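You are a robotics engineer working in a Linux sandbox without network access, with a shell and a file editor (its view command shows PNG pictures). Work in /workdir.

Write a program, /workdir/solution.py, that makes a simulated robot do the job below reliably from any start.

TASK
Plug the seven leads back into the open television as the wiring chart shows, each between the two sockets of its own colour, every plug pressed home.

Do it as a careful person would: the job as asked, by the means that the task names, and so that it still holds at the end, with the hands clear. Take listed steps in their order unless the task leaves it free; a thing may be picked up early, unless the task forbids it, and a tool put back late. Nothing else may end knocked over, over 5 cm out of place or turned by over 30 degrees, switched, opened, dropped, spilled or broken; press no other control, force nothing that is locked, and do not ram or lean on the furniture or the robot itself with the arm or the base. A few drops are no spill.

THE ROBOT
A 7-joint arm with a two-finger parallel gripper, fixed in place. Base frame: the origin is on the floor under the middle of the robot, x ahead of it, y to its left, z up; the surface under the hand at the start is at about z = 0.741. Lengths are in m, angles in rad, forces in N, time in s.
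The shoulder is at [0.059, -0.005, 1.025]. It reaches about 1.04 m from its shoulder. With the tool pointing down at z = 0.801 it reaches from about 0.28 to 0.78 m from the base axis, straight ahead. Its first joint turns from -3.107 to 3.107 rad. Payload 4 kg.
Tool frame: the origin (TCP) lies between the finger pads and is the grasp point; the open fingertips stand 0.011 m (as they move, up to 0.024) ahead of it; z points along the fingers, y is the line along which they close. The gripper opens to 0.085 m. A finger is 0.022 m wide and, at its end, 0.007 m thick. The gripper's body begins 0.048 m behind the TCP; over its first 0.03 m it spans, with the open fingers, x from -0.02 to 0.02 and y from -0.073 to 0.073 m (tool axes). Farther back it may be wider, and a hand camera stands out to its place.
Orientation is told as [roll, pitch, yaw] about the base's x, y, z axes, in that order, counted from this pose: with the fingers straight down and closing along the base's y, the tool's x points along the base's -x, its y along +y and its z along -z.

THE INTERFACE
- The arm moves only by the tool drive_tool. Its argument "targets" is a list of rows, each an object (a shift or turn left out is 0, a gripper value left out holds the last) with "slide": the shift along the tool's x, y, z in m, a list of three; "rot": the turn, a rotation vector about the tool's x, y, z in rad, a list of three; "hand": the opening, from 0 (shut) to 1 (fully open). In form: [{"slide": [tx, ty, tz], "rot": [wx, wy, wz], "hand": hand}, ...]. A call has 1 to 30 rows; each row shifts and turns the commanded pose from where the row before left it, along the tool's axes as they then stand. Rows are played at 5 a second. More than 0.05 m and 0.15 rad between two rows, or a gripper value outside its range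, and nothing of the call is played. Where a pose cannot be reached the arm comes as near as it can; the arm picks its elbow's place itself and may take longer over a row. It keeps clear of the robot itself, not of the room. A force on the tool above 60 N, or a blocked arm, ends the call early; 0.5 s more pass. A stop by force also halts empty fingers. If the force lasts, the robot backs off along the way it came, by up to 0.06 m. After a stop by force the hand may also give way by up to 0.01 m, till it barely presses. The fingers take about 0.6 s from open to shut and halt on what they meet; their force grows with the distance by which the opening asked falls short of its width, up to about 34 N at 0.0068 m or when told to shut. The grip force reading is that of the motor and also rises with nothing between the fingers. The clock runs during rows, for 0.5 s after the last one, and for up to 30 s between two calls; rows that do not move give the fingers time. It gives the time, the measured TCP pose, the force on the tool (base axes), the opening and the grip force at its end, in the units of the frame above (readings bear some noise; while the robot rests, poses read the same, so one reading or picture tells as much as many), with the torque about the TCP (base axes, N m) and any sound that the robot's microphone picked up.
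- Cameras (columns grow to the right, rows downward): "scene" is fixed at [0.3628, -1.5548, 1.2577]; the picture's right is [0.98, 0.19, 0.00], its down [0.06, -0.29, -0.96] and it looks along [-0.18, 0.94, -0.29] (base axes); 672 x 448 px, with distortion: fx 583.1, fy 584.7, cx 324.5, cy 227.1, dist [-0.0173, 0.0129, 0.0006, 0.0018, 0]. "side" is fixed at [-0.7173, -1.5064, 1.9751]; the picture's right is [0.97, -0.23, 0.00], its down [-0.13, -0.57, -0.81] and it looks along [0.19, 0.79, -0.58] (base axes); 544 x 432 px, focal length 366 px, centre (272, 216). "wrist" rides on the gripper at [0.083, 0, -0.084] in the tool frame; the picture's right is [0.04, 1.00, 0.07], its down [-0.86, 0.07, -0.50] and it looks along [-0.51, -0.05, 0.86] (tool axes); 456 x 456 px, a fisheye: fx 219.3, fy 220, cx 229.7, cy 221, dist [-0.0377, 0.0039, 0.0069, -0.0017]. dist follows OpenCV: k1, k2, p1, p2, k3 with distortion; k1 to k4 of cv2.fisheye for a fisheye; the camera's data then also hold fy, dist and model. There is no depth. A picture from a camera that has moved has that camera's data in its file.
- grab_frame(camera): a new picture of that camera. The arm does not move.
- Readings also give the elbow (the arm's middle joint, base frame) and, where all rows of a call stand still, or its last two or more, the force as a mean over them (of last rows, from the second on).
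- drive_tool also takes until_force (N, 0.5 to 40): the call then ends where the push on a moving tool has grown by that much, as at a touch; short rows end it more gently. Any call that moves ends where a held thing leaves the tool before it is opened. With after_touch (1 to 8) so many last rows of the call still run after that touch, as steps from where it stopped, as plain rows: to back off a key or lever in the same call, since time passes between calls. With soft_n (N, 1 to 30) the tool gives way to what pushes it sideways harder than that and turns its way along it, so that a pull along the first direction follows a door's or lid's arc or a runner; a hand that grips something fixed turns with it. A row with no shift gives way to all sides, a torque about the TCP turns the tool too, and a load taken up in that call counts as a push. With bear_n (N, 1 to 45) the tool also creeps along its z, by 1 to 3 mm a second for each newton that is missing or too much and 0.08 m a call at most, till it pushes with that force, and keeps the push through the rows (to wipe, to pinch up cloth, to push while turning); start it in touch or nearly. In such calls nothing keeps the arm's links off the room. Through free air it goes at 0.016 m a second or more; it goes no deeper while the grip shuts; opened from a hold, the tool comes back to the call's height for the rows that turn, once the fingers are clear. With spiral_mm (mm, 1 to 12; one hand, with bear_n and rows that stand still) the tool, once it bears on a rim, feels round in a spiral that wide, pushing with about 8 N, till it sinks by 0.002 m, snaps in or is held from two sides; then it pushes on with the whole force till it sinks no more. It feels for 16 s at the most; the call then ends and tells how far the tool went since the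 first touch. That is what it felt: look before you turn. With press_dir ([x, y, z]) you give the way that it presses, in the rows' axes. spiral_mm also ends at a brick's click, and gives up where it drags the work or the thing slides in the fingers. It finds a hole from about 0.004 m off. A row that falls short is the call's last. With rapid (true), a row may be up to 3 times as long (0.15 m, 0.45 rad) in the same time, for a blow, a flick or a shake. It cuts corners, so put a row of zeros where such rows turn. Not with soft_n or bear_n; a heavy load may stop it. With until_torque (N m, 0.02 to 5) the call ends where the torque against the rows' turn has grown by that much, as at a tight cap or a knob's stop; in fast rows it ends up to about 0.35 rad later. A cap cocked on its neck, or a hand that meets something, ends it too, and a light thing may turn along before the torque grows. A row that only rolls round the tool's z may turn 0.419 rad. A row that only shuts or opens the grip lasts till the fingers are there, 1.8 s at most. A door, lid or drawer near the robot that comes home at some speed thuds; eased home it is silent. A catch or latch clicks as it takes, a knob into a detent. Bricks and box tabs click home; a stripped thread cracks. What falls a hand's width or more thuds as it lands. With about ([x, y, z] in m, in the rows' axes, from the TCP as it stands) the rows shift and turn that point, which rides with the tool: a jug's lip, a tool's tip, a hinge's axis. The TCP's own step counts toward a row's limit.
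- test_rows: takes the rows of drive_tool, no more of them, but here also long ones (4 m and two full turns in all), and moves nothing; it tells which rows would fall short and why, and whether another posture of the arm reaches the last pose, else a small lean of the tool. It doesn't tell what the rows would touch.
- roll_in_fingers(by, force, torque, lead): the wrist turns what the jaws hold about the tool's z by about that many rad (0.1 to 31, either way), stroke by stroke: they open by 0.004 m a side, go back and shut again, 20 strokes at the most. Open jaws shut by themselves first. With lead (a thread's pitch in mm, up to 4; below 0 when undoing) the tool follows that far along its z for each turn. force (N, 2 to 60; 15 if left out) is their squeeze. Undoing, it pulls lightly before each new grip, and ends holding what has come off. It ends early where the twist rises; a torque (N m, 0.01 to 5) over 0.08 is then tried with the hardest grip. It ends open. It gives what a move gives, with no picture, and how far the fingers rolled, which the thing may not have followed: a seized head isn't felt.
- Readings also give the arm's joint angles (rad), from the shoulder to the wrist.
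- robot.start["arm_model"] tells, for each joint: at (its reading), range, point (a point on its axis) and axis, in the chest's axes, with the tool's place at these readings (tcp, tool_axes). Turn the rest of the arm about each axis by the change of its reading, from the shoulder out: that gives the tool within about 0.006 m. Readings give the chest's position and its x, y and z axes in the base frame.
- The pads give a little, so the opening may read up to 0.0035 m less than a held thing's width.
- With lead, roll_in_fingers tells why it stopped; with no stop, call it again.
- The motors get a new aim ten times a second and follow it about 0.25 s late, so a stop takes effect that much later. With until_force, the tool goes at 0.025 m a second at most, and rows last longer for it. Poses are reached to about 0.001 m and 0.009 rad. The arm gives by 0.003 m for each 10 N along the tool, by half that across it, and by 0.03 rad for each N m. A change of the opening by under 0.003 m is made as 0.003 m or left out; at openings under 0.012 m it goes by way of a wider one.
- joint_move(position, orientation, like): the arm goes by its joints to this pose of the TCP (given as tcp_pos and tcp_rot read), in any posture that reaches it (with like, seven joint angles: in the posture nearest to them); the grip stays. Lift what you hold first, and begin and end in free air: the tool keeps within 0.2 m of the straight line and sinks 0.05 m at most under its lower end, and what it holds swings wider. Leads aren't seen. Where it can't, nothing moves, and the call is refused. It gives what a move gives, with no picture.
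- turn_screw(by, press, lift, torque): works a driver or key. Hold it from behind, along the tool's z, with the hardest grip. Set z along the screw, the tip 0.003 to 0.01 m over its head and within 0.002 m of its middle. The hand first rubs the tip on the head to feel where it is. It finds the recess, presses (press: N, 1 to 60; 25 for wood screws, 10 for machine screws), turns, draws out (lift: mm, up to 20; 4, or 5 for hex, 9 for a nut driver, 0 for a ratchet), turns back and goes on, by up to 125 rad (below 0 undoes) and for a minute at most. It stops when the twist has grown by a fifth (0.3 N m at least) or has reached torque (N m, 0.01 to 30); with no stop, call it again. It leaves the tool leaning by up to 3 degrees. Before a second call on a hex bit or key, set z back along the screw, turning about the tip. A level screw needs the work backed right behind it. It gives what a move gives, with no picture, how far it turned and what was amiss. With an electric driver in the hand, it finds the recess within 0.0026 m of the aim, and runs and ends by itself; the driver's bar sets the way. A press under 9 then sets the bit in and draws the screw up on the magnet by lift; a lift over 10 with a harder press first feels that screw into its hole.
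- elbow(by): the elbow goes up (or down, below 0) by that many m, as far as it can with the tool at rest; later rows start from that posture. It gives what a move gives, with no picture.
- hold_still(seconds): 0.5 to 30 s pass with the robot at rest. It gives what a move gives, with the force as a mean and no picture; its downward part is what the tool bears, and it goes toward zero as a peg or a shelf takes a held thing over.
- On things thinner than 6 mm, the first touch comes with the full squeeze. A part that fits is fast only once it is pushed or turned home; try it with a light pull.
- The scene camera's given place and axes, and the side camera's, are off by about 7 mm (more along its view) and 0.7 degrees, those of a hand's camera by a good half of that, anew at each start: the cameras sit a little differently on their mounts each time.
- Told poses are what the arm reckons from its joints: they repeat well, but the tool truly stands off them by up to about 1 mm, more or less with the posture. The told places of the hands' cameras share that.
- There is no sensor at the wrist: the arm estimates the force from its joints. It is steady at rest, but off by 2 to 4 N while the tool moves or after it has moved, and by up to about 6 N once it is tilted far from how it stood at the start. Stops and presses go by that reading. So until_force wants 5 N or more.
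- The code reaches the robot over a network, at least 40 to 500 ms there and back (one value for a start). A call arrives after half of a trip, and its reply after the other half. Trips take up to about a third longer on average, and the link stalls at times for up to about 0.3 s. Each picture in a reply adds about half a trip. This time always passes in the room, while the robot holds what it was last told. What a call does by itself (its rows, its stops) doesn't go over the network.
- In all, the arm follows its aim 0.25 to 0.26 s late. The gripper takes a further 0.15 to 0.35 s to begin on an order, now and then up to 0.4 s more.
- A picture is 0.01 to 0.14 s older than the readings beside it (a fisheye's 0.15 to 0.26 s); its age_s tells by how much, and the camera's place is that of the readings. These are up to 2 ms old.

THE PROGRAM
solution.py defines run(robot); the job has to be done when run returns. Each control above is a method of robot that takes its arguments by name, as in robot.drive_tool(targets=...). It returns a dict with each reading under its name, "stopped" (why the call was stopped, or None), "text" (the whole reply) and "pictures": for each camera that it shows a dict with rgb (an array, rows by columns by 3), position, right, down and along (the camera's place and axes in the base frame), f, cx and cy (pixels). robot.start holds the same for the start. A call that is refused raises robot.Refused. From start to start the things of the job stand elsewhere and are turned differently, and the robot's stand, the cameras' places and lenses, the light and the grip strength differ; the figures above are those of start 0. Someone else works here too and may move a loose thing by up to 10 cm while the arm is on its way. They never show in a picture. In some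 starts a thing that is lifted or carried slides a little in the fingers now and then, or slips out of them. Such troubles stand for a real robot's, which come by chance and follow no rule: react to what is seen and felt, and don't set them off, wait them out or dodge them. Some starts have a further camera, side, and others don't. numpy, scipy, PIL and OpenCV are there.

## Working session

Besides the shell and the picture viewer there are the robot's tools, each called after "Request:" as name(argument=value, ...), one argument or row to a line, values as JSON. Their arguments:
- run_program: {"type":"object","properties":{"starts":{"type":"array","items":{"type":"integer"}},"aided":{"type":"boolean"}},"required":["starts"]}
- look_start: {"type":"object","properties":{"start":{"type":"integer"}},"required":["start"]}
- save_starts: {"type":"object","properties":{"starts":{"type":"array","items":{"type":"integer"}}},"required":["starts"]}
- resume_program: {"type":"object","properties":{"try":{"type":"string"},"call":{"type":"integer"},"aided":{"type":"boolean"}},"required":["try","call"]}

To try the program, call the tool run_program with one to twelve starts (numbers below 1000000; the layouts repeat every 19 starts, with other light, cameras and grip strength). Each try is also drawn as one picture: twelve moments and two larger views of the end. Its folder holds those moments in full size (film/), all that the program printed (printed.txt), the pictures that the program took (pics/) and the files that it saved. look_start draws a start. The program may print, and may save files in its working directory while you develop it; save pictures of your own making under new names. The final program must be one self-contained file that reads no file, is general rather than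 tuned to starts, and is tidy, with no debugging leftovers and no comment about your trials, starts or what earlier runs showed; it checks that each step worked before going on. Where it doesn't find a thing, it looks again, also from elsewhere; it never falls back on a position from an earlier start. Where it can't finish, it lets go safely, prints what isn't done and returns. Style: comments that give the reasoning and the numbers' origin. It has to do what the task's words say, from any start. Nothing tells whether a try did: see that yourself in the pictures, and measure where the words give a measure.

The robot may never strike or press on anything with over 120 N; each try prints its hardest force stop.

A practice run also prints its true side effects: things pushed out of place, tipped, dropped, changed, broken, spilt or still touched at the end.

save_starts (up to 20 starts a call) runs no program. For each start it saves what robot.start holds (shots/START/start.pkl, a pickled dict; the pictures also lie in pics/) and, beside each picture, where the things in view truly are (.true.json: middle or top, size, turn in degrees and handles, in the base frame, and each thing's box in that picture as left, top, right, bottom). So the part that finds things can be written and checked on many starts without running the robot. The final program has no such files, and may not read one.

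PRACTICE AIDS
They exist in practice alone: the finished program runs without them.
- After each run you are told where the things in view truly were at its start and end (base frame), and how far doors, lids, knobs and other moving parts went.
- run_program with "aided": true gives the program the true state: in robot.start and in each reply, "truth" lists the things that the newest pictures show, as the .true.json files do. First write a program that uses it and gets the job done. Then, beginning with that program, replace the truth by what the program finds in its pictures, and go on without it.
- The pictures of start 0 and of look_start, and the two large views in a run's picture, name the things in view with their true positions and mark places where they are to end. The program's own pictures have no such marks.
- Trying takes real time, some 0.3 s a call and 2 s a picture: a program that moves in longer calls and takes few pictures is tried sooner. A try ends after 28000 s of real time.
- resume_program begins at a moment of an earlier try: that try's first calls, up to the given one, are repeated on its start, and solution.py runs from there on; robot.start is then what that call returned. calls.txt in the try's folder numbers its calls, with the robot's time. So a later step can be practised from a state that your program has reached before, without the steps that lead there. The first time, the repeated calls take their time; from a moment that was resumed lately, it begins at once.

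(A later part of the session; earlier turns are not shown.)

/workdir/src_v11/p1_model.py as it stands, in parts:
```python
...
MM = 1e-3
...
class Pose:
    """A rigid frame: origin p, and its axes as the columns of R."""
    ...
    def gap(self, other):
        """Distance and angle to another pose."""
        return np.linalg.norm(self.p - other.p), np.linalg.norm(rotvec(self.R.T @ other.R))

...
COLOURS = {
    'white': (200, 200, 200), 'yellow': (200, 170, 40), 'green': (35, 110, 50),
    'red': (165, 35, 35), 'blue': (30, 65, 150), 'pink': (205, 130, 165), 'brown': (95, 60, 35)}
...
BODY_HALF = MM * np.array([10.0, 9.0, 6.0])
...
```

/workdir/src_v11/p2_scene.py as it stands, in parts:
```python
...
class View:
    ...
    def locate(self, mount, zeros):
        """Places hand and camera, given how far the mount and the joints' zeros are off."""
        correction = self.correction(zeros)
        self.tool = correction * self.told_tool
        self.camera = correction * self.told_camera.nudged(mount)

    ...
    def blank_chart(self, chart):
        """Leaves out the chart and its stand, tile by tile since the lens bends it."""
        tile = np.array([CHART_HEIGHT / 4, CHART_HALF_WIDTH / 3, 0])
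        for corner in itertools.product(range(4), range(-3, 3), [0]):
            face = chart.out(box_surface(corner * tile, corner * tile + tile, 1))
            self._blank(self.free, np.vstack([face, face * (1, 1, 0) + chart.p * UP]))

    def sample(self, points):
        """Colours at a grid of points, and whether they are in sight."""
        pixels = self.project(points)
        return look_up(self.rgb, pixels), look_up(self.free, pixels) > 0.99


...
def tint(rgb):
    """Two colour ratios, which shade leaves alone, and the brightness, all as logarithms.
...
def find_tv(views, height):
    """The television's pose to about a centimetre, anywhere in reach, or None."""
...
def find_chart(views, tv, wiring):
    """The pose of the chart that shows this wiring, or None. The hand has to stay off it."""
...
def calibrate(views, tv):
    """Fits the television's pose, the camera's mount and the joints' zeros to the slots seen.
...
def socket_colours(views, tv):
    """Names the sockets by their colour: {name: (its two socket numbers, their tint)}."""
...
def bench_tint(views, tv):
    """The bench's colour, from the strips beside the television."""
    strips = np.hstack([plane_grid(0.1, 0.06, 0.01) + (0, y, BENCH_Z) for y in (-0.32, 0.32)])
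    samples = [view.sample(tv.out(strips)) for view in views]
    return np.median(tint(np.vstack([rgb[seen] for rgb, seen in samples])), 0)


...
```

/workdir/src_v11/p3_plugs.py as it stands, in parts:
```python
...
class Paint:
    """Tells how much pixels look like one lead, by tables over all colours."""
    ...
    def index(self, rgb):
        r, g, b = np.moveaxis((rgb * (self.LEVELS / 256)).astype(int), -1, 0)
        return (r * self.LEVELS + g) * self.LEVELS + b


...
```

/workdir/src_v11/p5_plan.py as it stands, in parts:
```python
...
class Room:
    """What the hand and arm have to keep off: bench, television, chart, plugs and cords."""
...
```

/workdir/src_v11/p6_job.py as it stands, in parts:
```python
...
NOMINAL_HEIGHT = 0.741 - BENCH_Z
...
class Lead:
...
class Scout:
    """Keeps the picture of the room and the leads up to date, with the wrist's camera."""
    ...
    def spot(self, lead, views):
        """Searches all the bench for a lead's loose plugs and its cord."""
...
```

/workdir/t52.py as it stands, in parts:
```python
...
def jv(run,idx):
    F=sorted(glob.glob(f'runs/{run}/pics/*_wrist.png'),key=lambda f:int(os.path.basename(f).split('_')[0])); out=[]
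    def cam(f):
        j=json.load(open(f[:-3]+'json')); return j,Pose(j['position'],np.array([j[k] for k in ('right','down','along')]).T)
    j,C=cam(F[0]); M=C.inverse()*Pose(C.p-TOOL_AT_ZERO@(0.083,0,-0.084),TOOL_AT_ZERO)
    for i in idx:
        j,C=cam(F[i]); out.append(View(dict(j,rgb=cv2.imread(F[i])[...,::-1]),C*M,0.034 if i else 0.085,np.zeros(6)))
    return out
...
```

```bash
cd /workdir; cat src/p7_job.py | sed -n 1,400p | grep -v DBG | tail -230; sed -n 395,432p src/p3_plugs.py
```

```text
            raise Setback('it is not to be seen')
        while True:
            unseen = [plug for plug in lead.loose if plug not in inspected]
            plan = planner.plan() if inspected or len(unseen) > 1 else None
            if plan and plan.grasp.plug in inspected:
                return plan
            if not unseen:
                lead.moved()
                raise Setback('there is no way to take its plug')
            inspected.append(self.scout.inspect(lead, plan.grasp.plug if plan else unseen[0]))

    def lower_onto(self, lead, grasp):
        """Lowers the open hand round a plug, and returns where the plug then is.

        The hand's back may press on the cord and shift the plug, so it is watched on the way.
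        """
        arm, plug, tool = self.arm, grasp.plug, grasp.tool
        for height in (0.02, 0, 0, 0):
            arm.follow([tool.shifted(height * UP)], 0.3, 8)
            misfit, seen = track_plug(self.scout.look(), lead.paint, self.room.tv, plug)
            if misfit > 0.8:
                raise Setback('its plug went out of sight')
            plug = seen
            spin = turn(rotvec(shortest_turn(grasp.plug.R[:, 0], plug.R[:, 0])) * UP)
            tool = Pose(plug.p + spin @ (grasp.tool.p - grasp.plug.p), spin @ grasp.tool.R)
            tool.p[2] = grasp.tool.p[2]
            if height:
                arm.follow([tool.shifted(height * UP)], 0.3)
            elif np.all(np.array(arm.pose.gap(tool)) < (2 * MM, 0.09)):
                break
        return plug

    def take(self, lead, grasp):
        """Takes hold of a plug or its cord. Returns the grasp as it came out."""
        arm = self.arm
        if grasp.tail:
            # A cord on the ground is only caught by fingertips that bear on the ground.
            arm.follow([grasp.tool.shifted(-0.002 * UP)], 0.3, 8)
        else:
            plug = self.lower_onto(lead, grasp)
            grasp = grasp._replace(plug=plug, held=arm.pose.inverse() * plug)
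        arm.grip(0)
        if not arm.holds or not grasp.tail and arm.opening < 3 * CORD_RADIUS:
            raise Setback('the fingers missed it')
        self.trail = [arm.pose]
        return grasp._replace(tool=arm.pose)

    def firm_up(self, lead, grasp):
        """Makes sure that the pads lie flat on a pair of faces, and looks how the plug sits."""
        widths = 2 * BODY_HALF[1:]
        if np.abs(self.arm.opening - widths).min() > MM:
            self.arm.drive([{}] * 10)       # a skewed plug may need a moment to turn flat
        off = np.abs(self.arm.opening - widths)
        if off.min() > 1.5 * MM:
            raise Setback('the pads did not close flat on its plug')
        faces = off.argmin()
        grasp = grasp._replace(held=squared_up(grasp.held, 1 + faces), width=widths[faces],
                               swivel=grasp.held.R[1, 0])
        return self.as_seen(self.arm.look(), lead, grasp, 1, 0)

    def as_seen(self, view, lead, grasp, doubt, noise):
        """The grasp with the plug's pose fitted anew, if it has swivelled or slid by 'noise'."""
        if abs(self.arm.opening - grasp.width) > 2.5 * MM:
            raise Setback('its plug slipped in the fingers')
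        seen = fit_held(view, lead.paint, grasp.held, grasp.swivel, doubt)
        moved = grasp.held.gap(seen)[0] > noise or abs(seen.R[1, 0] - grasp.held.R[1, 0]) > 0.02
        return grasp._replace(held=seen) if moved else grasp

    def carry(self, plan, held):
        """Takes the held plug to just over its place, ready to stop if the lead is caught."""
        arm = self.arm
        # The television starts to slide at about 12 N; a corner of it weighs 17 N.
        guards = (32 if plan.pinned else 15, None, 18)
        for path, guard in zip(plan.route(arm.pose, held, plan.home), guards):
            self.trail += in_steps([arm.pose] + path, 0.02, 0.06)
            if path and not arm.follow(path, 0.4, guard):
                raise Setback('the lead was held back or lost on the way')
            if plan.pinned:
                self.scout.level_tv()

    def lay_down(self, lead, plan, held):
        self.carry(plan, held)
        self.arm.follow([plan.home * held.inverse()], 0.3, 6)
        # It has been laid as well as can be, so from there even a poor plan is worth a try.
        lead.misses, lead.detour = lead.misses + 1, 1.5 * DETOUR
        lead.moved(filter(None, (plan.home.nudged([plan.grasp.tail, 0, 0, 0, 0, 0]), plan.lying)))

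    def plug_in(self, planner, plan, grasp):
        """Brings the held plug to a socket and presses it home."""
        lead = planner.lead
        distance, angle = grasp.held.gap(plan.grasp.held)
        if distance > 0.004 or angle > 0.15:
            plan = planner.plan_on(planner.to_sockets([grasp]))
            if plan is None:
                raise Setback('its plug sits badly in the fingers')
        lead.moved()
        self.carry(plan, grasp.held)
        for doubt in (1, 3, 4):
            self.arm.follow([(plan.home * grasp.held.inverse()).shifted(HOVER * UP)], 0.3)
            # Seen from the cord's side, a plug stands out poorly against its socket.
            noise = 1.5 * MM if grasp.held.R[0, 0] > 0 else 3 * MM
            view = self.arm.look()
            grasp = self.as_seen(view, lead, grasp, doubt, noise / doubt)
            home = plan.home.shifted(slot_offset(view, self.room.tv, plan.socket))
            if Insertion(self.arm, home, grasp.held).attempt(grasp.width, doubt):
                lead.seated.append(plan.socket)
                lead.moved([plan.lying] if plan.lying else [])
                lead.misses, lead.detour, lead.mirages = 0, DETOUR, []
                return
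        raise Setback('its plug did not snap in')

    def put_aside(self, planner, grasp):
        """Lays a plug that cannot go on where it is easy to take again, or else where it was."""
        arm, lead = self.arm, planner.lead
        plan = arm.holds and not arm.state['stopped'] and planner.plan_on(
            planner.to_ground([grasp._replace(tool=arm.pose)]))
        lead.moved()
        with contextlib.suppress(Setback):
            if plan:
                self.lay_down(lead, plan, grasp.held)
        if arm.holds and not lead.loose:
            reached = np.argmin([np.dot(pose.gap(arm.pose), (1, 0.2)) for pose in self.trail])
            arm.follow([pose.shifted(0.01 * UP) for pose in self.trail[reached::-1]], 0.4, 30)
            if arm.pose.gap(self.trail[0])[0] < 0.02:
                arm.follow(self.trail[:1], 0.3, 6)

    def ways_up(self, lead):
        """Paths from here up to travelling height, each of which sheds a cord in another way."""
        room, low = self.room, self.arm.pose
        top, across = room.above(low), unit(np.cross(UP, low.R[:, 1]))
        cord_side = np.sign(low.into(room.tv.out(SOCKETS[lead.sockets]))[:, 1].sum())

        def turned(sway, yaw):
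            """Coming upright drops a cord that lies on a finger; turning unwinds one."""
            R = turn(yaw * UP) @ top.R
            return [Pose(low.toward(top, 0.35).p + sway * lean_of(low), R), Pose(top.p, R)]

        def dipped(side):
            """A finger's knuckle holds a cord like a barb, until it is dipped by 30 degrees."""
            pose = Pose(low.p + 0.01 * UP, turn(0.5 * side * across) @ low.R)
            lacking = max(0.003 - min(room.hand_clearance(pose, self.arm.opening)), 0)
            return [pose.shifted(lacking * UP), Pose(top.p, pose.R)]

        return [turned(0.02, 0), dipped(cord_side), turned(0, 1.5), turned(0, -1.5),
                turned(-0.08, 0), dipped(-cord_side), turned(0, 3), turned(0, -3)]

    def let_go(self, lead):
        """Opens the fingers and draws them out of the cords.

        The hand backs out along its lean and then rises. Wherever it feels a pull, it goes back
        and tries another way.
        """
        arm, room = self.arm, self.room
        arm.grip(max(arm.opening, 0.012) + 0.01)
        for out, up in ((0.03, 0.01), (0.03, 0.022), (0.02, 0.03), (0.01, 0.035)):
            low = arm.pose.shifted(out * lean_of(arm.pose) + up * UP)
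            clear = min(room.hand_clearance(low, arm.opening)) > 0.004
            if clear and arm.margin_from_here([low], room) > 0:
                break
        arm.follow([low], 0.5, 10)
        low = arm.pose
        # 8 N is just over the force reading's error. A second round opens wider and pulls harder.
        rounds = ((None, 8), (0.045, 12))
        for (opening, guard), path in itertools.product(rounds, self.ways_up(lead)):
            if room.passable([low] + path) and arm.margin_from_here(path, room) > -0.05:
                if opening:
                    arm.grip(opening)
                arm.follow(path, 0.5, guard)
                if not arm.state['stopped']:
                    break
                arm.follow([low], 0.5)
        arm.rise(room)

    def carry_out(self, planner, plan):
        """Takes a plug, brings it to its place and lets go of it, whatever happens on the way."""
        lead, leads = planner.lead, self.scout.leads
        # If taking it from here fails, laying it elsewhere becomes the better bet.
        lead.detour *= 0.7
        self.arm.grip(plan.grasp.opening)
        self.room.furnish(leads)
        if not self.arm.get_ready(path_of(plan), self.room):
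            raise Setback('the arm did not get over its plug')
        self.room.furnish(leads, lead, lead.loose)
        touching = [other for other in leads if other is not lead and np.linalg.norm(
            lead.course[:, None] - other.course, axis=-1).min(initial=1) < 0.015]
        grasp = None
        try:
            grasp = self.take(lead, plan.grasp)
            lead.loose.remove(plan.grasp.plug)
            if plan.socket is None:
                self.lay_down(lead, plan, grasp.held)
            else:
                grasp = self.firm_up(lead, grasp)
                self.plug_in(planner, plan, grasp)
        except Setback:
            if grasp:
                self.put_aside(planner, grasp)
            raise
        finally:
            self.let_go(lead)
            for other in touching:
                other.moved()

    def take_turn(self, lead, only_aside):
        """Takes one loose plug of a lead to its socket, or to a better place to take it from."""
        planner = Planner(self.arm, self.room, self.scout.leads, lead, only_aside)
        try:
            plan = self.prepare(planner)
            first_plug = plan.socket is not None and plan.lying
            blocker = first_plug and self.scout.blocker(lead, plan.lying)
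            if blocker:
                self.take_turn(blocker, True)
            else:
                self.carry_out(planner, plan)
        except (Setback, np.linalg.LinAlgError) as setback:     # a fit to nothing is singular
            print(f'{lead.name} lead: {setback}')
            lead.misses += 1

    def wire_lead(self, wanted):
        """Gives a lead up to nine turns for each plug, clearing the television of strays first."""
        patience = 9
        while patience and self.turns_left and not wanted.done:
            self.turns_left -= 1
            patience, seated = patience - 1, len(wanted.seated)
            self.scout.follow_tv()
            self.scout.search()
            lead = self.scout.stray() or wanted
            self.take_turn(lead, lead is not wanted)
            if len(wanted.seated) > seated:
                patience = 9
    far off a guess may well be, along and about the given axes.
    """
    sketches = [Sketch(close, paint, guesses) for close in closeups]
    scale = np.sqrt(sum(sketch.unexplained for sketch in sketches) + 1)

    def moved(guess, x):
        return Pose(guess.p + shifts @ x[:3], turn(axes @ x[3:6]) @ guess.R)

    def misfit(guess, x):
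        pose, blur = moved(guess, x), np.exp(x[6])
        return np.concatenate([sketch.misfit(pose, blur) / scale for sketch in sketches]
                              + [0.06 * x / (*spreads, 0.5)])

    found = []
    for guess in guesses:
        cost, x = descend(functools.partial(misfit, guess),
                          np.array([0.1 * MM] * 3 + [0.01] * 3 + [0.03]))
        found.append((cost, moved(guess, x)))
    return min(found, key=lambda f: f[0])


def fit_plug(views, paint, odd, place):
    """(merit, pose) of the plug at about this place: its outline's score less its misfit."""
    closeups = close_ups(views, place, paint)
    if len(closeups) < 2:
        return -1.0, Pose(place, np.eye(3))
    score, pose = outline_fit(closeups, paint, odd, place)
    if score < 0.3:
        return -1.0, pose
    # The outline tells least well how a plug is rolled and pitched and which end is which.
    angles = [(0, 0, roll) for roll in (0, 45, 90, 135)] + [(0, 35, 0), (0, 35, 90), (180, 0, 0)]
    level = turn(azimuth(pose.R[:, 0]) * UP)
    guesses = [pose] + [Pose(pose.p, R) for R in
                        level @ Rotation.from_euler('ZYX', angles, degrees=True).as_matrix()
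                        if odd(pose.p[None], R[None]) < 0.2]
    loosely = [0.01] * 3 + [1.0] * 3
    _, pose = sketch_fit(closeups, paint, guesses, np.eye(3), loosely)
    misfit, pose = sketch_fit(closeups, paint, [pose], np.eye(3), loosely)
```

View /workdir/v/n.png

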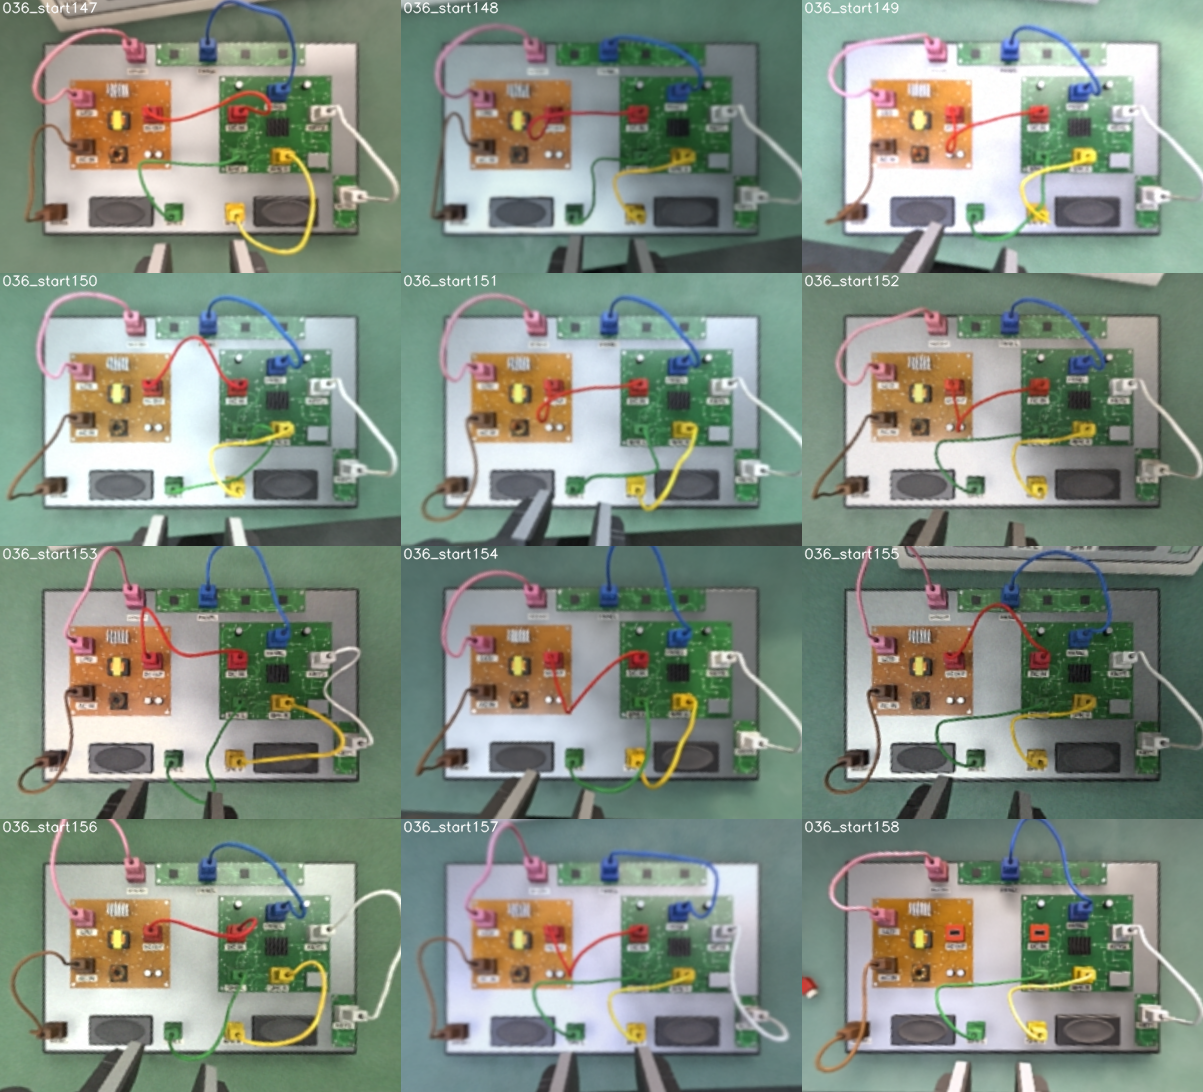

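View /workdir/v/m.png

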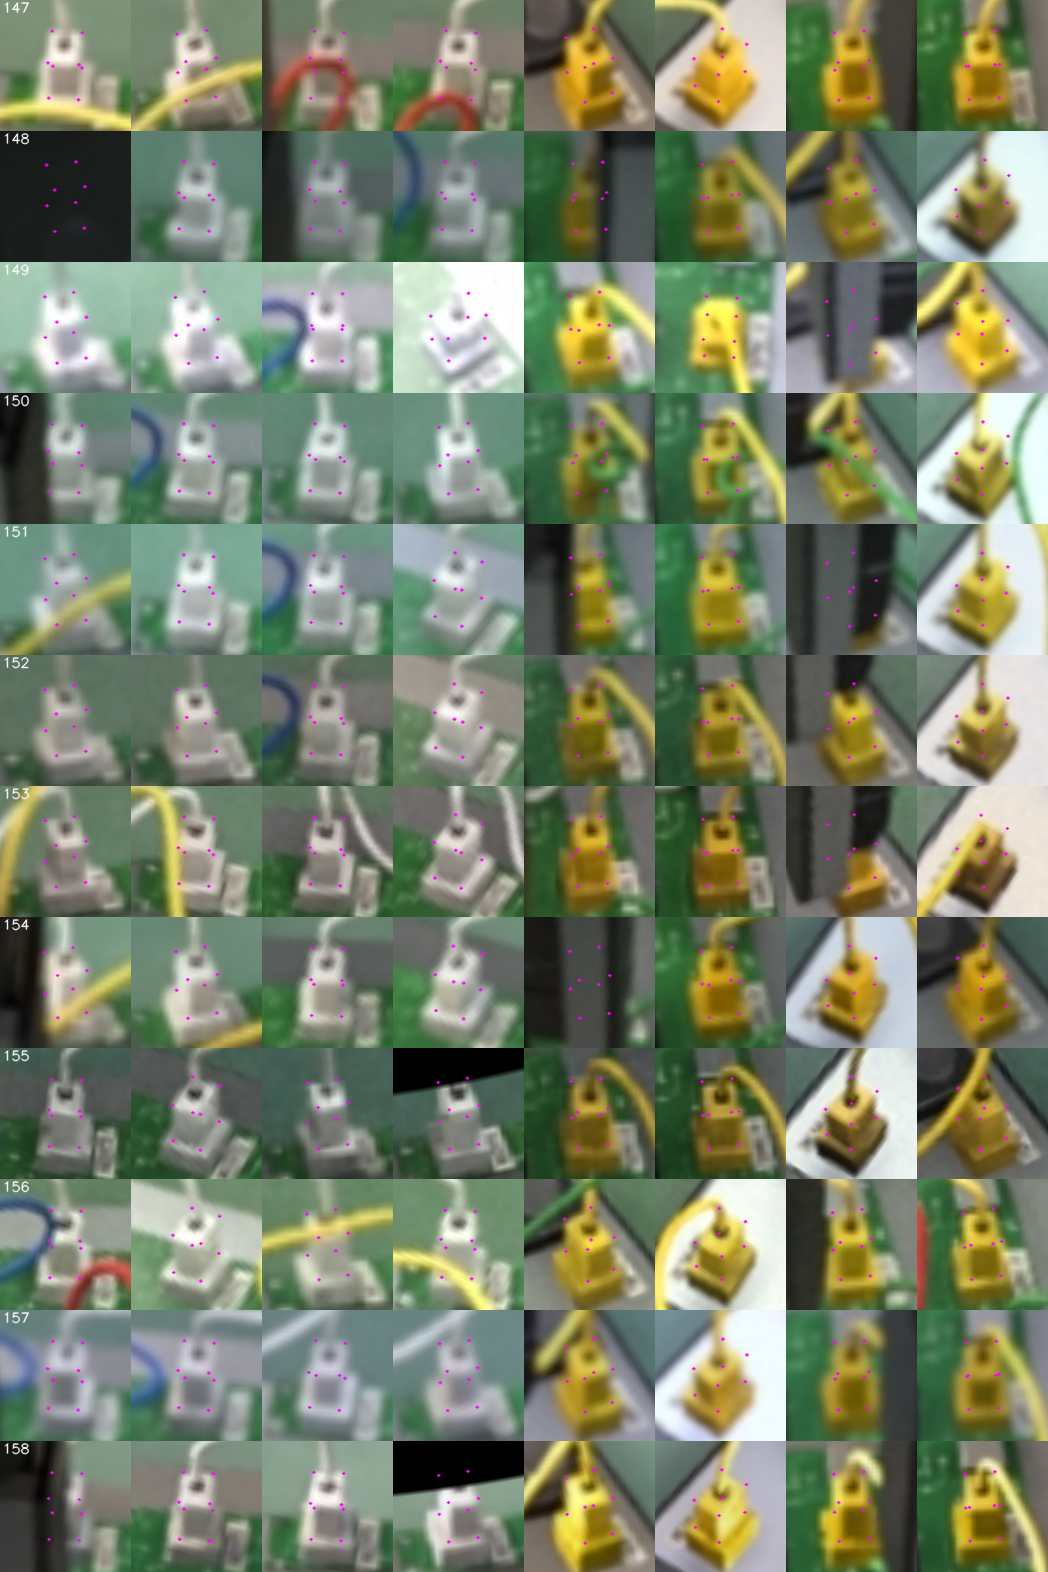

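```bash
cd /workdir; export OMP_NUM_THREADS=1 OPENBLAS_NUM_THREADS=1; ls runs | tr '\n' ' '; cat > t78.py <<'E'
"""Caches tv, mount, wiring and bench for final/dev runs."""
from t52 import *
for d in sys.argv[1:]:
    run=os.path.basename(d); out=f'v/col_{run}.pkl'
    if os.path.exists(out): continue
    try:
        V=jv(run,range(18)); tv,m=calibrate(V[2:9],find_tv(V[:2],NOMINAL_HEIGHT))[:2]
        n=9
        while V[n].tool.gap(V[2].tool)[0]<0.02: n+=1
        w=socket_colours(V[2:9],tv); b=bench_tint(V[2:9],tv); ch=find_chart(V[:9],tv,w)
        pickle.dump((tv.p,tv.R,m,n,w,b,ch.p,ch.R),open(out,'wb'))
        print(run,n,' '.join(f'{k[:2]} {t[1][0]:.2f} {t[1][1]:.2f} {t[1][2]:.1f} |' for k,t in w.items()),flush=True)
    except Exception as e: print(run,'fail',repr(e),flush=True)
E
(python3 t78.py runs/036_* runs/034_* > v/a.log &) ; time python3 t78.py runs/035_* runs/033_* ; sleep 20; cat v/a.log
```

```text
002_start0 003_start0 003_start1 003_start2 004_start0 005_start0 006_start0 007_start0 007_start1 007_start2 007_start3 007_start4 007_start5 007_start6 007_start7 008_start0 008_start2 008_start3 008_start6 009_start0 010_start0 011_start0 011_start1 011_start2 011_start3 011_start4 011_start5 011_start6 011_start7 012_start10 012_start11 012_start19 012_start20 012_start21 012_start22 012_start23 012_start24 012_start25 012_start26 012_start8 012_start9 014_start12 015_start23 016_start23 017_start12 017_start13 017_start14 017_start15 017_start16 017_start17 017_start18 017_start21 017_start22 017_start23 017_start25 017_start26 018_start16 019_start16 020_start27 020_start28 020_start29 020_start30 020_start32 020_start35 020_start36 020_start38 020_start39 020_start42 020_start43 020_start45 021_start100 021_start101 021_start102 021_start103 021_start104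 021_start105 021_start106 021_start107 021_start108 021_start109 021_start110 021_start111 022_start111 023_start36 024_start36 025_start36 026_start17 027_start100 027_start106 027_start107 027_start111 027_start112 027_start113 027_start114 027_start115 027_start116 027_start117 027_start118 027_start39 028_start118 029_start112 030_start118 030_start54 030_start55 030_start61 030_start67 030_start70 030_start73 030_start74 030_start76 030_start80 030_start93 030_start99 031_start119 031_start120 031_start121 031_start122 031_start123 031_start124 031_start125 031_start126 031_start127 031_start128 031_start129 031_start130 032_start130 033_start120 033_start126 033_start130 034_start131 034_start132 034_start133 034_start134 034_start135 034_start136 034_start137 034_start138 034_start139 034_start140 034_start141 034_start145 035_start112 035_start118 035_start120 035_start131 035_start138 035_start139 035_start142 035_start143 035_start144 035_start146 036_start147 036_start148 036_start149 036_start150 036_start151 036_start152 036_start153 036_start154 036_start155 036_start156 036_start157 036_start158 035_start112 9 wh 0.03 0.00 5.5 | ye 0.11 0.70 5.1 | gr -0.31 0.16 4.7 | re 0.71 0.42 4.6 | bl -0.24 -0.54 4.7 | pi 0.28 0.03 5.2 | br 0.20 0.24 4.8 |
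035_start118 9 wh -0.02 -0.02 5.5 | ye 0.05 0.62 5.2 | gr -0.36 0.13 4.7 | re 0.58 0.34 4.7 | bl -0.22 -0.47 4.8 | pi 0.21 0.01 5.2 | br 0.16 0.23 4.7 |
035_start120 9 wh 0.06 -0.00 5.5 | ye 0.07 0.30 5.4 | gr -0.30 0.32 4.9 | re 0.61 0.31 5.0 | bl -0.11 -0.36 5.1 | pi 0.16 0.01 5.4 | br 0.34 0.41 4.9 |
035_start131 9 wh 0.02 -0.04 5.4 | ye 0.10 0.82 5.0 | gr -0.35 0.07 4.5 | re 0.64 0.51 4.5 | bl -0.23 -0.60 4.6 | pi 0.29 0.02 5.1 | br 0.17 0.21 4.7 |
035_start138 9 wh 0.03 -0.04 5.5 | ye 0.14 0.85 5.1 | gr -0.39 0.14 4.7 | re 0.72 0.32 4.7 | bl -0.22 -0.56 4.8 | pi 0.32 -0.01 5.2 | br 0.23 0.21 4.8 |
035_start139 9 wh 0.00 0.00 5.6 | ye 0.01 0.53 5.4 | gr -0.31 0.19 4.9 | re 0.64 0.35 5.0 | bl -0.16 -0.43 5.1 | pi 0.18 -0.01 5.5 | br 0.22 0.26 5.0 |
035_start142 9 wh 0.04 0.03 5.5 | ye 0.13 0.94 5.1 | gr -0.36 0.22 4.7 | re 0.74 0.45 4.8 | bl -0.21 -0.48 4.9 | pi 0.32 0.06 5.3 | br 0.26 0.32 4.8 |
035_start143 9 wh 0.00 0.01 5.4 | ye 0.10 0.82 5.0 | gr -0.37 0.16 4.6 | re 0.63 0.45 4.6 | bl -0.24 -0.51 4.7 | pi 0.27 0.06 5.2 | br 0.16 0.23 4.8 |
035_start144 9 wh -0.02 -0.01 5.5 | ye 0.07 0.91 5.1 | gr -0.44 0.19 4.7 | re 0.74 0.47 4.6 | bl -0.25 -0.56 4.8 | pi 0.28 0.03 5.2 | br 0.19 0.28 4.8 |
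035_start146 9 wh 0.02 0.04 5.5 | ye 0.11 0.83 5.0 | gr -0.35 0.18 4.7 | re 0.66 0.47 4.7 | bl -0.25 -0.51 4.7 | pi 0.28 0.07 5.2 | br 0.19 0.27 4.8 |
033_start120 9 wh 0.06 -0.00 5.5 | ye 0.06 0.31 5.4 | gr -0.30 0.32 4.9 | re 0.60 0.30 5.0 | bl -0.11 -0.36 5.1 | pi 0.15 0.00 5.4 | br 0.34 0.41 4.9 |
033_start126 9 wh -0.03 0.02 5.5 | ye -0.03 0.42 5.3 | gr -0.35 0.19 4.9 | re 0.60 0.70 4.7 | bl -0.16 -0.39 4.9 | pi 0.21 0.13 5.2 | br 0.16 0.37 4.7 |
033_start130 9 wh 0.03 0.05 5.5 | ye 0.10 0.77 5.2 | gr -0.32 0.24 4.7 | re 0.64 0.39 4.8 | bl -0.18 -0.38 4.8 | pi 0.28 0.08 5.3 | br 0.23 0.28 4.8 |
036_start147 12 wh 0.01 0.04 5.6 | ye 0.07 0.84 5.2 | gr -0.37 0.29 4.7 | re 0.81 0.54 4.7 | bl -0.23 -0.48 4.8 | pi 0.32 0.11 5.3 | br 0.25 0.38 4.8 |
036_start148 12 wh -0.04 -0.02 5.3 | ye 0.09 0.80 4.9 | gr -0.41 0.15 4.5 | re 0.67 0.34 4.5 | bl -0.39 -0.60 4.6 | pi 0.26 -0.01 5.1 | br 0.13 0.17 4.7 |
036_start149 12 wh -0.00 -0.00 5.6 | ye 0.00 0.55 5.4 | gr -0.36 0.09 4.9 | re 0.59 0.39 5.0 | bl -0.20 -0.51 5.1 | pi 0.18 -0.03 5.5 | br 0.16 0.19 5.1 |
036_start150 13 wh -0.05 -0.03 5.5 | ye -0.02 0.53 5.3 | gr -0.35 0.08 4.8 | re 0.48 0.41 4.8 | bl -0.20 -0.45 4.9 | pi 0.13 0.01 5.3 | br 0.10 0.22 4.8 |
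036_start151 12 wh -0.03 -0.02 5.5 | ye 0.00 0.65 5.2 | gr -0.41 0.09 4.8 | re 0.58 0.48 4.8 | bl -0.24 -0.55 4.9 | pi 0.17 0.01 5.3 | br 0.13 0.26 4.8 |
036_start152 13 wh 0.01 0.03 5.4 | ye 0.05 0.68 5.1 | gr -0.31 0.13 4.6 | re 0.55 0.53 4.6 | bl -0.14 -0.43 4.7 | pi 0.22 0.08 5.2 | br 0.14 0.25 4.8 |
036_start153 13 wh 0.03 0.05 5.4 | ye 0.13 0.82 5.1 | gr -0.33 0.24 4.6 | re 0.75 0.37 4.6 | bl -0.31 -0.52 4.7 | pi 0.29 0.05 5.2 | br 0.21 0.26 4.8 |
036_start154 13 wh -0.01 0.01 5.5 | ye 0.08 0.86 5.0 | gr -0.39 0.18 4.5 | re 0.69 0.48 4.5 | bl -0.31 -0.56 4.7 | pi 0.28 0.04 5.1 | br 0.15 0.19 4.6 |
036_start155 13 wh -0.01 0.02 5.3 | ye 0.12 0.80 5.0 | gr -0.37 0.21 4.5 | re 0.70 0.34 4.5 | bl -0.33 -0.53 4.5 | pi 0.27 0.03 5.1 | br 0.16 0.22 4.7 |
036_start156 13 wh -0.01 0.04 5.6 | ye 0.05 0.74 5.2 | gr -0.37 0.18 4.8 | re 0.58 0.48 4.8 | bl -0.20 -0.41 4.9 | pi 0.21 0.09 5.4 | br 0.16 0.30 4.9 |
036_start157 13 wh -0.03 -0.04 5.5 | ye -0.01 0.44 5.3 | gr -0.33 0.06 4.9 | re 0.57 0.42 4.8 | bl -0.21 -0.54 5.0 | pi 0.15 -0.05 5.3 | br 0.16 0.19 4.9 |
036_start158 13 wh -0.00 -0.03 5.5 | ye 0.00 0.61 5.2 | gr -0.42 0.17 4.7 | re 0.75 0.88 4.5 | bl -0.19 -0.54 4.8 | pi 0.28 0.09 5.2 | br 0.22 0.41 4.7 |
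034_start131 9 wh 0.02 -0.04 5.4 | ye 0.10 0.79 5.0 | gr -0.36 0.07 4.5 | re 0.63 0.50 4.5 | bl -0.23 -0.61 4.6 | pi 0.29 0.02 5.1 | br 0.17 0.20 4.7 |
034_start132 9 wh 0.02 0.05 5.5 | ye 0.07 0.71 5.2 | gr -0.33 0.27 4.7 | re 0.78 0.57 4.7 | bl -0.22 -0.45 4.7 | pi 0.32 0.12 5.2 | br 0.26 0.35 4.7 |
034_start133 9 wh 0.01 0.01 5.5 | ye 0.02 0.42 5.3 | gr -0.33 0.12 4.8 | re 0.62 0.53 4.7 | bl -0.18 -0.53 4.9 | pi 0.16 0.03 5.4 | br 0.18 0.24 5.0 |
034_start134 9 wh -0.00 0.03 5.6 | ye 0.02 0.65 5.3 | gr -0.35 0.16 4.9 | re 0.55 0.46 4.8 | bl -0.22 -0.44 4.9 | pi 0.20 0.08 5.4 | br 0.14 0.28 4.9 |
real	1m17.808s
user	1m16.270s
sys	0m0.324s
```

```bash
cd /workdir; export OMP_NUM_THREADS=1 OPENBLAS_NUM_THREADS=1; (python3 t78.py runs/031_* runs/034_* > v/a.log &) ; python3 t78.py runs/030_* runs/027_* > v/b.log; sleep 5; cat v/a.log v/b.log | cut -c1-170
cat > t79.py <<'E'
"""Plug poses at the start and their tints."""
from t52 import *
def load(run):
    p,R,m,n,w,b,cp,cR=pickle.load(open(f'v/col_{run}.pkl','rb')); tv,ch=Pose(p,R),Pose(cp,cR)
    V=jv(run,[*range(2,9),*range(n,n+4)])
    for v in V: v.locate(m,np.zeros(7)); v.blank_chart(ch)
    return V,tv,ch,w,b
def spots(V,tv,ch,w,b,tints,P=None):
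    sc=Scout(None); sc.room=Room(tv,ch); out={}
    for n in COLOURS:
        l=Lead(n,w[n][0],(P or Paint)(n,tints,b)); sc.spot(l,V); out[n]=l
    return out
if __name__=='__main__':
  for run in sys.argv[1:]:
    out=f'v/plg_{run}.pkl'
    if os.path.exists(out): continue
    V,tv,ch,w,b=load(run); tints={k:c[1].copy() for k,c in w.items()}; tints['red'][1]=min(tints['red'][1],0.55)
    t=time.time(); L=spots(V,tv,ch,w,b,tints)
    pickle.dump({n:[(p.p,p.R) for p in l.loose] for n,l in L.items()},open(out,'wb')); print(run,[len(l.loose) for l in L.values()],round(time.time()-t),flush=True)
E
time python3 t79.py 036_start158
```

```text
031_start119 9 wh -0.00 -0.00 5.5 | ye -0.00 0.29 5.4 | gr -0.39 0.20 4.9 | re 0.65 0.61 4.7 | bl -0.20 -0.48 4.9 | pi 0.12 0.04 5.4 | br 0.18 0.34 4.8 |
031_start120 9 wh 0.06 -0.00 5.5 | ye 0.06 0.30 5.4 | gr -0.30 0.32 4.9 | re 0.60 0.31 5.0 | bl -0.11 -0.37 5.1 | pi 0.15 0.01 5.4 | br 0.34 0.41 4.9 |
031_start121 9 wh 0.02 0.03 5.5 | ye 0.07 0.69 5.2 | gr -0.29 0.16 4.7 | re 0.64 0.52 4.7 | bl -0.14 -0.43 4.7 | pi 0.25 0.09 5.2 | br 0.19 0.27 4.8 |
031_start122 9 wh -0.00 -0.02 5.5 | ye 0.09 0.79 5.1 | gr -0.38 0.13 4.7 | re 0.62 0.37 4.7 | bl -0.21 -0.50 4.8 | pi 0.26 0.01 5.3 | br 0.18 0.22 4.8 |
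031_start123 9 wh -0.02 -0.05 5.5 | ye 0.03 0.70 5.2 | gr -0.44 0.05 4.7 | re 0.66 0.40 4.6 | bl -0.29 -0.66 4.7 | pi 0.26 -0.03 5.2 | br 0.16 0.19 4.6 |
031_start124 9 wh 0.01 -0.01 5.4 | ye 0.12 0.71 5.0 | gr -0.36 0.16 4.6 | re 0.66 0.30 4.5 | bl -0.28 -0.54 4.5 | pi 0.27 -0.01 5.2 | br 0.17 0.17 4.8 |
031_start125 9 wh -0.01 -0.01 5.5 | ye 0.01 0.55 5.3 | gr -0.37 0.09 4.8 | re 0.65 0.46 4.8 | bl -0.18 -0.51 4.9 | pi 0.22 0.00 5.4 | br 0.21 0.30 4.8 |
031_start126 9 wh -0.03 0.02 5.5 | ye -0.03 0.43 5.3 | gr -0.35 0.19 4.9 | re 0.62 0.72 4.7 | bl -0.16 -0.39 4.9 | pi 0.21 0.12 5.2 | br 0.16 0.38 4.7 |
031_start127 9 wh -0.05 0.04 5.5 | ye 0.04 0.82 5.1 | gr -0.40 0.20 4.6 | re 0.58 0.46 4.7 | bl -0.29 -0.48 4.7 | pi 0.21 0.08 5.2 | br 0.11 0.26 4.8 |
031_start128 9 wh -0.01 0.04 5.4 | ye 0.07 0.85 5.0 | gr -0.40 0.28 4.6 | re 0.71 0.37 4.6 | bl -0.31 -0.46 4.7 | pi 0.27 0.06 5.2 | br 0.18 0.29 4.7 |
031_start129 9 wh -0.03 0.02 5.4 | ye -0.00 0.77 5.1 | gr -0.41 0.14 4.7 | re 0.57 0.62 4.6 | bl -0.25 -0.50 4.7 | pi 0.19 0.10 5.2 | br 0.12 0.32 4.7 |
031_start130 9 wh 0.03 0.05 5.5 | ye 0.11 0.77 5.2 | gr -0.32 0.24 4.7 | re 0.64 0.39 4.8 | bl -0.18 -0.36 4.8 | pi 0.28 0.08 5.3 | br 0.23 0.29 4.8 |
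034_start140 fail TypeError("'NoneType' object is not subscriptable")
030_start118 9 wh -0.02 -0.02 5.5 | ye 0.05 0.59 5.2 | gr -0.36 0.13 4.7 | re 0.57 0.34 4.7 | bl -0.22 -0.48 4.8 | pi 0.21 0.01 5.2 | br 0.16 0.23 4.7 |
030_start54 9 wh -0.00 0.02 5.4 | ye 0.08 0.84 5.0 | gr -0.40 0.14 4.6 | re 0.67 0.58 4.4 | bl -0.25 -0.56 4.5 | pi 0.26 0.08 5.2 | br 0.15 0.24 4.9 |
030_start55 9 wh -0.04 0.02 5.5 | ye 0.01 0.54 5.3 | gr -0.34 0.28 4.8 | re 0.64 0.35 4.9 | bl -0.23 -0.37 5.0 | pi 0.18 0.05 5.4 | br 0.20 0.32 4.9 |
030_start61 9 wh -0.00 0.00 5.5 | ye 0.02 0.56 5.3 | gr -0.40 0.23 4.8 | re 0.78 0.52 4.8 | bl -0.25 -0.53 4.9 | pi 0.24 0.04 5.4 | br 0.25 0.34 4.9 |
030_start67 9 wh -0.00 -0.00 5.5 | ye 0.09 0.77 5.1 | gr -0.36 0.19 4.7 | re 0.67 0.37 4.7 | bl -0.23 -0.50 4.8 | pi 0.27 0.02 5.2 | br 0.19 0.23 4.8 |
030_start70 9 wh 0.01 0.01 5.6 | ye 0.08 0.84 5.2 | gr -0.36 0.20 4.8 | re 0.71 0.42 4.8 | bl -0.24 -0.50 4.9 | pi 0.28 0.04 5.4 | br 0.23 0.31 4.8 |
030_start73 9 wh -0.01 0.06 5.3 | ye 0.10 0.67 4.9 | gr -0.31 0.21 4.5 | re 0.59 0.37 4.4 | bl -0.29 -0.44 4.3 | pi 0.24 0.07 5.0 | br 0.12 0.21 4.7 |
030_start74 9 wh -0.05 0.03 5.4 | ye 0.01 0.84 5.0 | gr -0.42 0.13 4.6 | re 0.54 0.56 4.5 | bl -0.27 -0.51 4.7 | pi 0.20 0.09 5.1 | br 0.08 0.27 4.8 |
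030_start76 9 wh 0.03 0.01 5.4 | ye 0.11 0.76 5.1 | gr -0.32 0.11 4.6 | re 0.63 0.50 4.6 | bl -0.17 -0.50 4.7 | pi 0.28 0.06 5.2 | br 0.18 0.22 4.8 |
030_start80 9 wh 0.00 -0.01 5.6 | ye 0.10 0.85 5.1 | gr -0.38 0.14 4.7 | re 0.68 0.41 4.7 | bl -0.23 -0.55 4.8 | pi 0.27 0.01 5.2 | br 0.19 0.21 4.7 |
030_start93 9 wh 0.00 0.01 5.4 | ye 0.06 0.74 5.1 | gr -0.34 0.13 4.7 | re 0.62 0.51 4.7 | bl -0.23 -0.53 4.8 | pi 0.26 0.06 5.3 | br 0.16 0.25 4.8 |
030_start99 9 wh 0.00 0.00 5.6 | ye 0.07 0.70 5.2 | gr -0.32 0.15 4.7 | re 0.66 0.46 4.7 | bl -0.21 -0.48 4.8 | pi 0.24 0.04 5.3 | br 0.22 0.29 4.9 |
027_start100 9 wh 0.02 0.04 5.5 | ye 0.05 0.63 5.2 | gr -0.28 0.22 4.8 | re 0.58 0.69 4.8 | bl -0.10 -0.29 5.0 | pi 0.23 0.16 5.3 | br 0.24 0.48 4.8 |
027_start106 9 wh -0.04 0.03 5.5 | ye 0.00 0.61 5.2 | gr -0.36 0.13 4.8 | re 0.45 0.41 4.8 | bl -0.20 -0.39 4.9 | pi 0.15 0.07 5.3 | br 0.10 0.28 4.8 |
027_start107 9 wh 0.08 0.03 5.5 | ye 0.18 0.89 5.0 | gr -0.31 0.16 4.6 | re 0.72 0.47 4.5 | bl -0.18 -0.53 4.6 | pi 0.35 0.07 5.0 | br 0.25 0.26 4.5 |
027_start111 9 wh -0.01 0.04 5.5 | ye 0.03 0.68 5.2 | gr -0.40 0.25 4.7 | re 0.74 0.62 4.6 | bl -0.24 -0.45 4.7 | pi 0.26 0.12 5.2 | br 0.21 0.38 4.7 |
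027_start112 9 wh 0.03 0.00 5.5 | ye 0.11 0.70 5.1 | gr -0.31 0.16 4.7 | re 0.71 0.42 4.6 | bl -0.24 -0.54 4.7 | pi 0.28 0.03 5.3 | br 0.20 0.23 4.9 |
027_start113 9 wh 0.05 0.02 5.5 | ye 0.17 0.82 5.1 | gr -0.31 0.22 4.6 | re 0.77 0.32 4.6 | bl -0.29 -0.53 4.7 | pi 0.33 0.01 5.2 | br 0.23 0.23 4.8 |
027_start114 9 wh 0.03 0.04 5.3 | ye 0.15 0.88 4.9 | gr -0.33 0.21 4.4 | re 0.70 0.41 4.5 | bl -0.24 -0.50 4.5 | pi 0.31 0.06 5.0 | br 0.21 0.25 4.6 |
027_start115 9 wh 0.03 0.00 5.4 | ye 0.10 0.74 5.1 | gr -0.35 0.22 4.6 | re 0.74 0.39 4.7 | bl -0.24 -0.53 4.7 | pi 0.28 0.02 5.3 | br 0.21 0.22 4.9 |
027_start116 9 wh -0.00 -0.01 5.6 | ye 0.02 0.60 5.3 | gr -0.35 0.12 4.9 | re 0.67 0.46 4.8 | bl -0.15 -0.49 5.1 | pi 0.22 0.00 5.4 | br 0.24 0.32 4.8 |
027_start117 9 wh -0.05 -0.04 5.3 | ye 0.03 0.68 4.9 | gr -0.38 0.07 4.4 | re 0.50 0.36 4.4 | bl -0.27 -0.55 4.5 | pi 0.20 0.01 5.0 | br 0.08 0.16 4.7 |
027_start118 9 wh -0.02 -0.02 5.5 | ye 0.04 0.57 5.2 | gr -0.36 0.13 4.7 | re 0.58 0.34 4.7 | bl -0.21 -0.47 4.8 | pi 0.22 0.01 5.2 | br 0.16 0.23 4.7 |
027_start39 9 wh -0.00 0.01 5.6 | ye -0.00 0.38 5.4 | gr -0.34 0.21 5.1 | re 0.56 0.45 5.0 | bl -0.18 -0.34 5.2 | pi 0.15 0.06 5.4 | br 0.16 0.30 4.9 |
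036_start158 [2, 2, 2, 2, 2, 2, 2] 82
real	1m23.326s
user	1m22.565s
sys	0m0.665s
```

```bash
cd /workdir; export OMP_NUM_THREADS=1 OPENBLAS_NUM_THREADS=1; head -30 runs/034_start140/calls.txt | tr '\n' ';'; ls v/col_034*; (python3 t79.py 031_start126 027_start100 031_start129 031_start119 031_start120 > v/a.log &) ; timeout 540 python3 t79.py 027_start113 036_start148 036_start150 027_start111 030_start73; sleep 10; cat v/a.log
cat > t80.py <<'E'
from t79 import *
def plug_tint(V,P):
    out=[]
    for p,R in P:
        P_=Pose(p,R); k=1+np.abs(R[2,1:]).argmax(); top=np.zeros(3); top[k]=BODY_HALF[k]*np.sign(R[2,k])
        pts=P_.out(top+MM*np.array([[(x,0,0) for x in (-3,0,3)]]))
        c=[v for v in V if v.sample(pts)[1].all()]; c.sort(key=lambda v:np.linalg.norm(v.camera.p-p))
        out.append([v.sample(pts)[0][0].mean(0) for v in c[:3]])
    return np.array(sum(out,[]))
if __name__=='__main__':
  D={}
  for f in sorted(glob.glob('v/plg_*.pkl')):
    run=f[6:-4]; V,tv,ch,w,b=load(run); PL=pickle.load(open(f,'rb'))
    D[run]=(w,b,{n:plug_tint(V,PL[n]) for n in COLOURS})
  pickle.dump(D,open('v/tints.pkl','wb'))
  for n in COLOURS:
    print(n,tint(COLOURS[n]))
    for run,(w,b,T) in D.items():
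        P=Paint(n,{k:c[1] for k,c in w.items()},b)
        print('  ',run,w[n][1].round(2),np.median(tint(T[n]),0).round(2),P.lit_face[P.index(T[n])].round(2))
E
```

```text
1 1.4 s drive_tool;2 2.2 s drive_tool;3 9.1 s joint_move;4 9.9 s drive_tool;5 10.0 s grab_frame;6 12.3 s drive_tool;7 13.1 s drive_tool;8 13.2 s grab_frame;9 17.4 s drive_tool;10 18.2 s drive_tool;11 18.3 s grab_frame;12 21.2 s drive_tool;13 22.0 s drive_tool;14 22.0 s grab_frame;15 26.3 s drive_tool;16 27.8 s drive_tool;17 31.0 s joint_move;18 31.8 s drive_tool;19 32.5 s drive_tool;20 32.6 s grab_frame;21 35.5 s drive_tool;22 36.3 s drive_tool;23 36.4 s grab_frame;24 48.3 s drive_tool;25 49.1 s drive_tool;26 49.2 s grab_frame;27 51.0 s drive_tool;28 51.8 s drive_tool;29 51.9 s grab_frame;30 56.4 s drive_tool;v/col_034_start131.pkl
v/col_034_start132.pkl
v/col_034_start133.pkl
v/col_034_start134.pkl
v/col_034_start135.pkl
v/col_034_start136.pkl
v/col_034_start137.pkl
v/col_034_start138.pkl
v/col_034_start139.pkl
v/col_034_start141.pkl
v/col_034_start145.pkl
027_start113 [2, 2, 2, 2, 2, 2, 2] 75
036_start148 [2, 2, 2, 2, 2, 2, 2] 110
036_start150 [2, 2, 2, 2, 2, 2, 2] 75
027_start111 [2, 2, 2, 2, 2, 2, 2] 85
030_start73 [2, 2, 2, 2, 2, 2, 2] 72
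031_start126 [2, 2, 2, 2, 2, 2, 2] 111
027_start100 [2, 2, 2, 2, 2, 2, 2] 74
031_start129 [2, 2, 2, 2, 2, 2, 2] 68
031_start119 [2, 2, 2, 2, 2, 2, 2] 105
```

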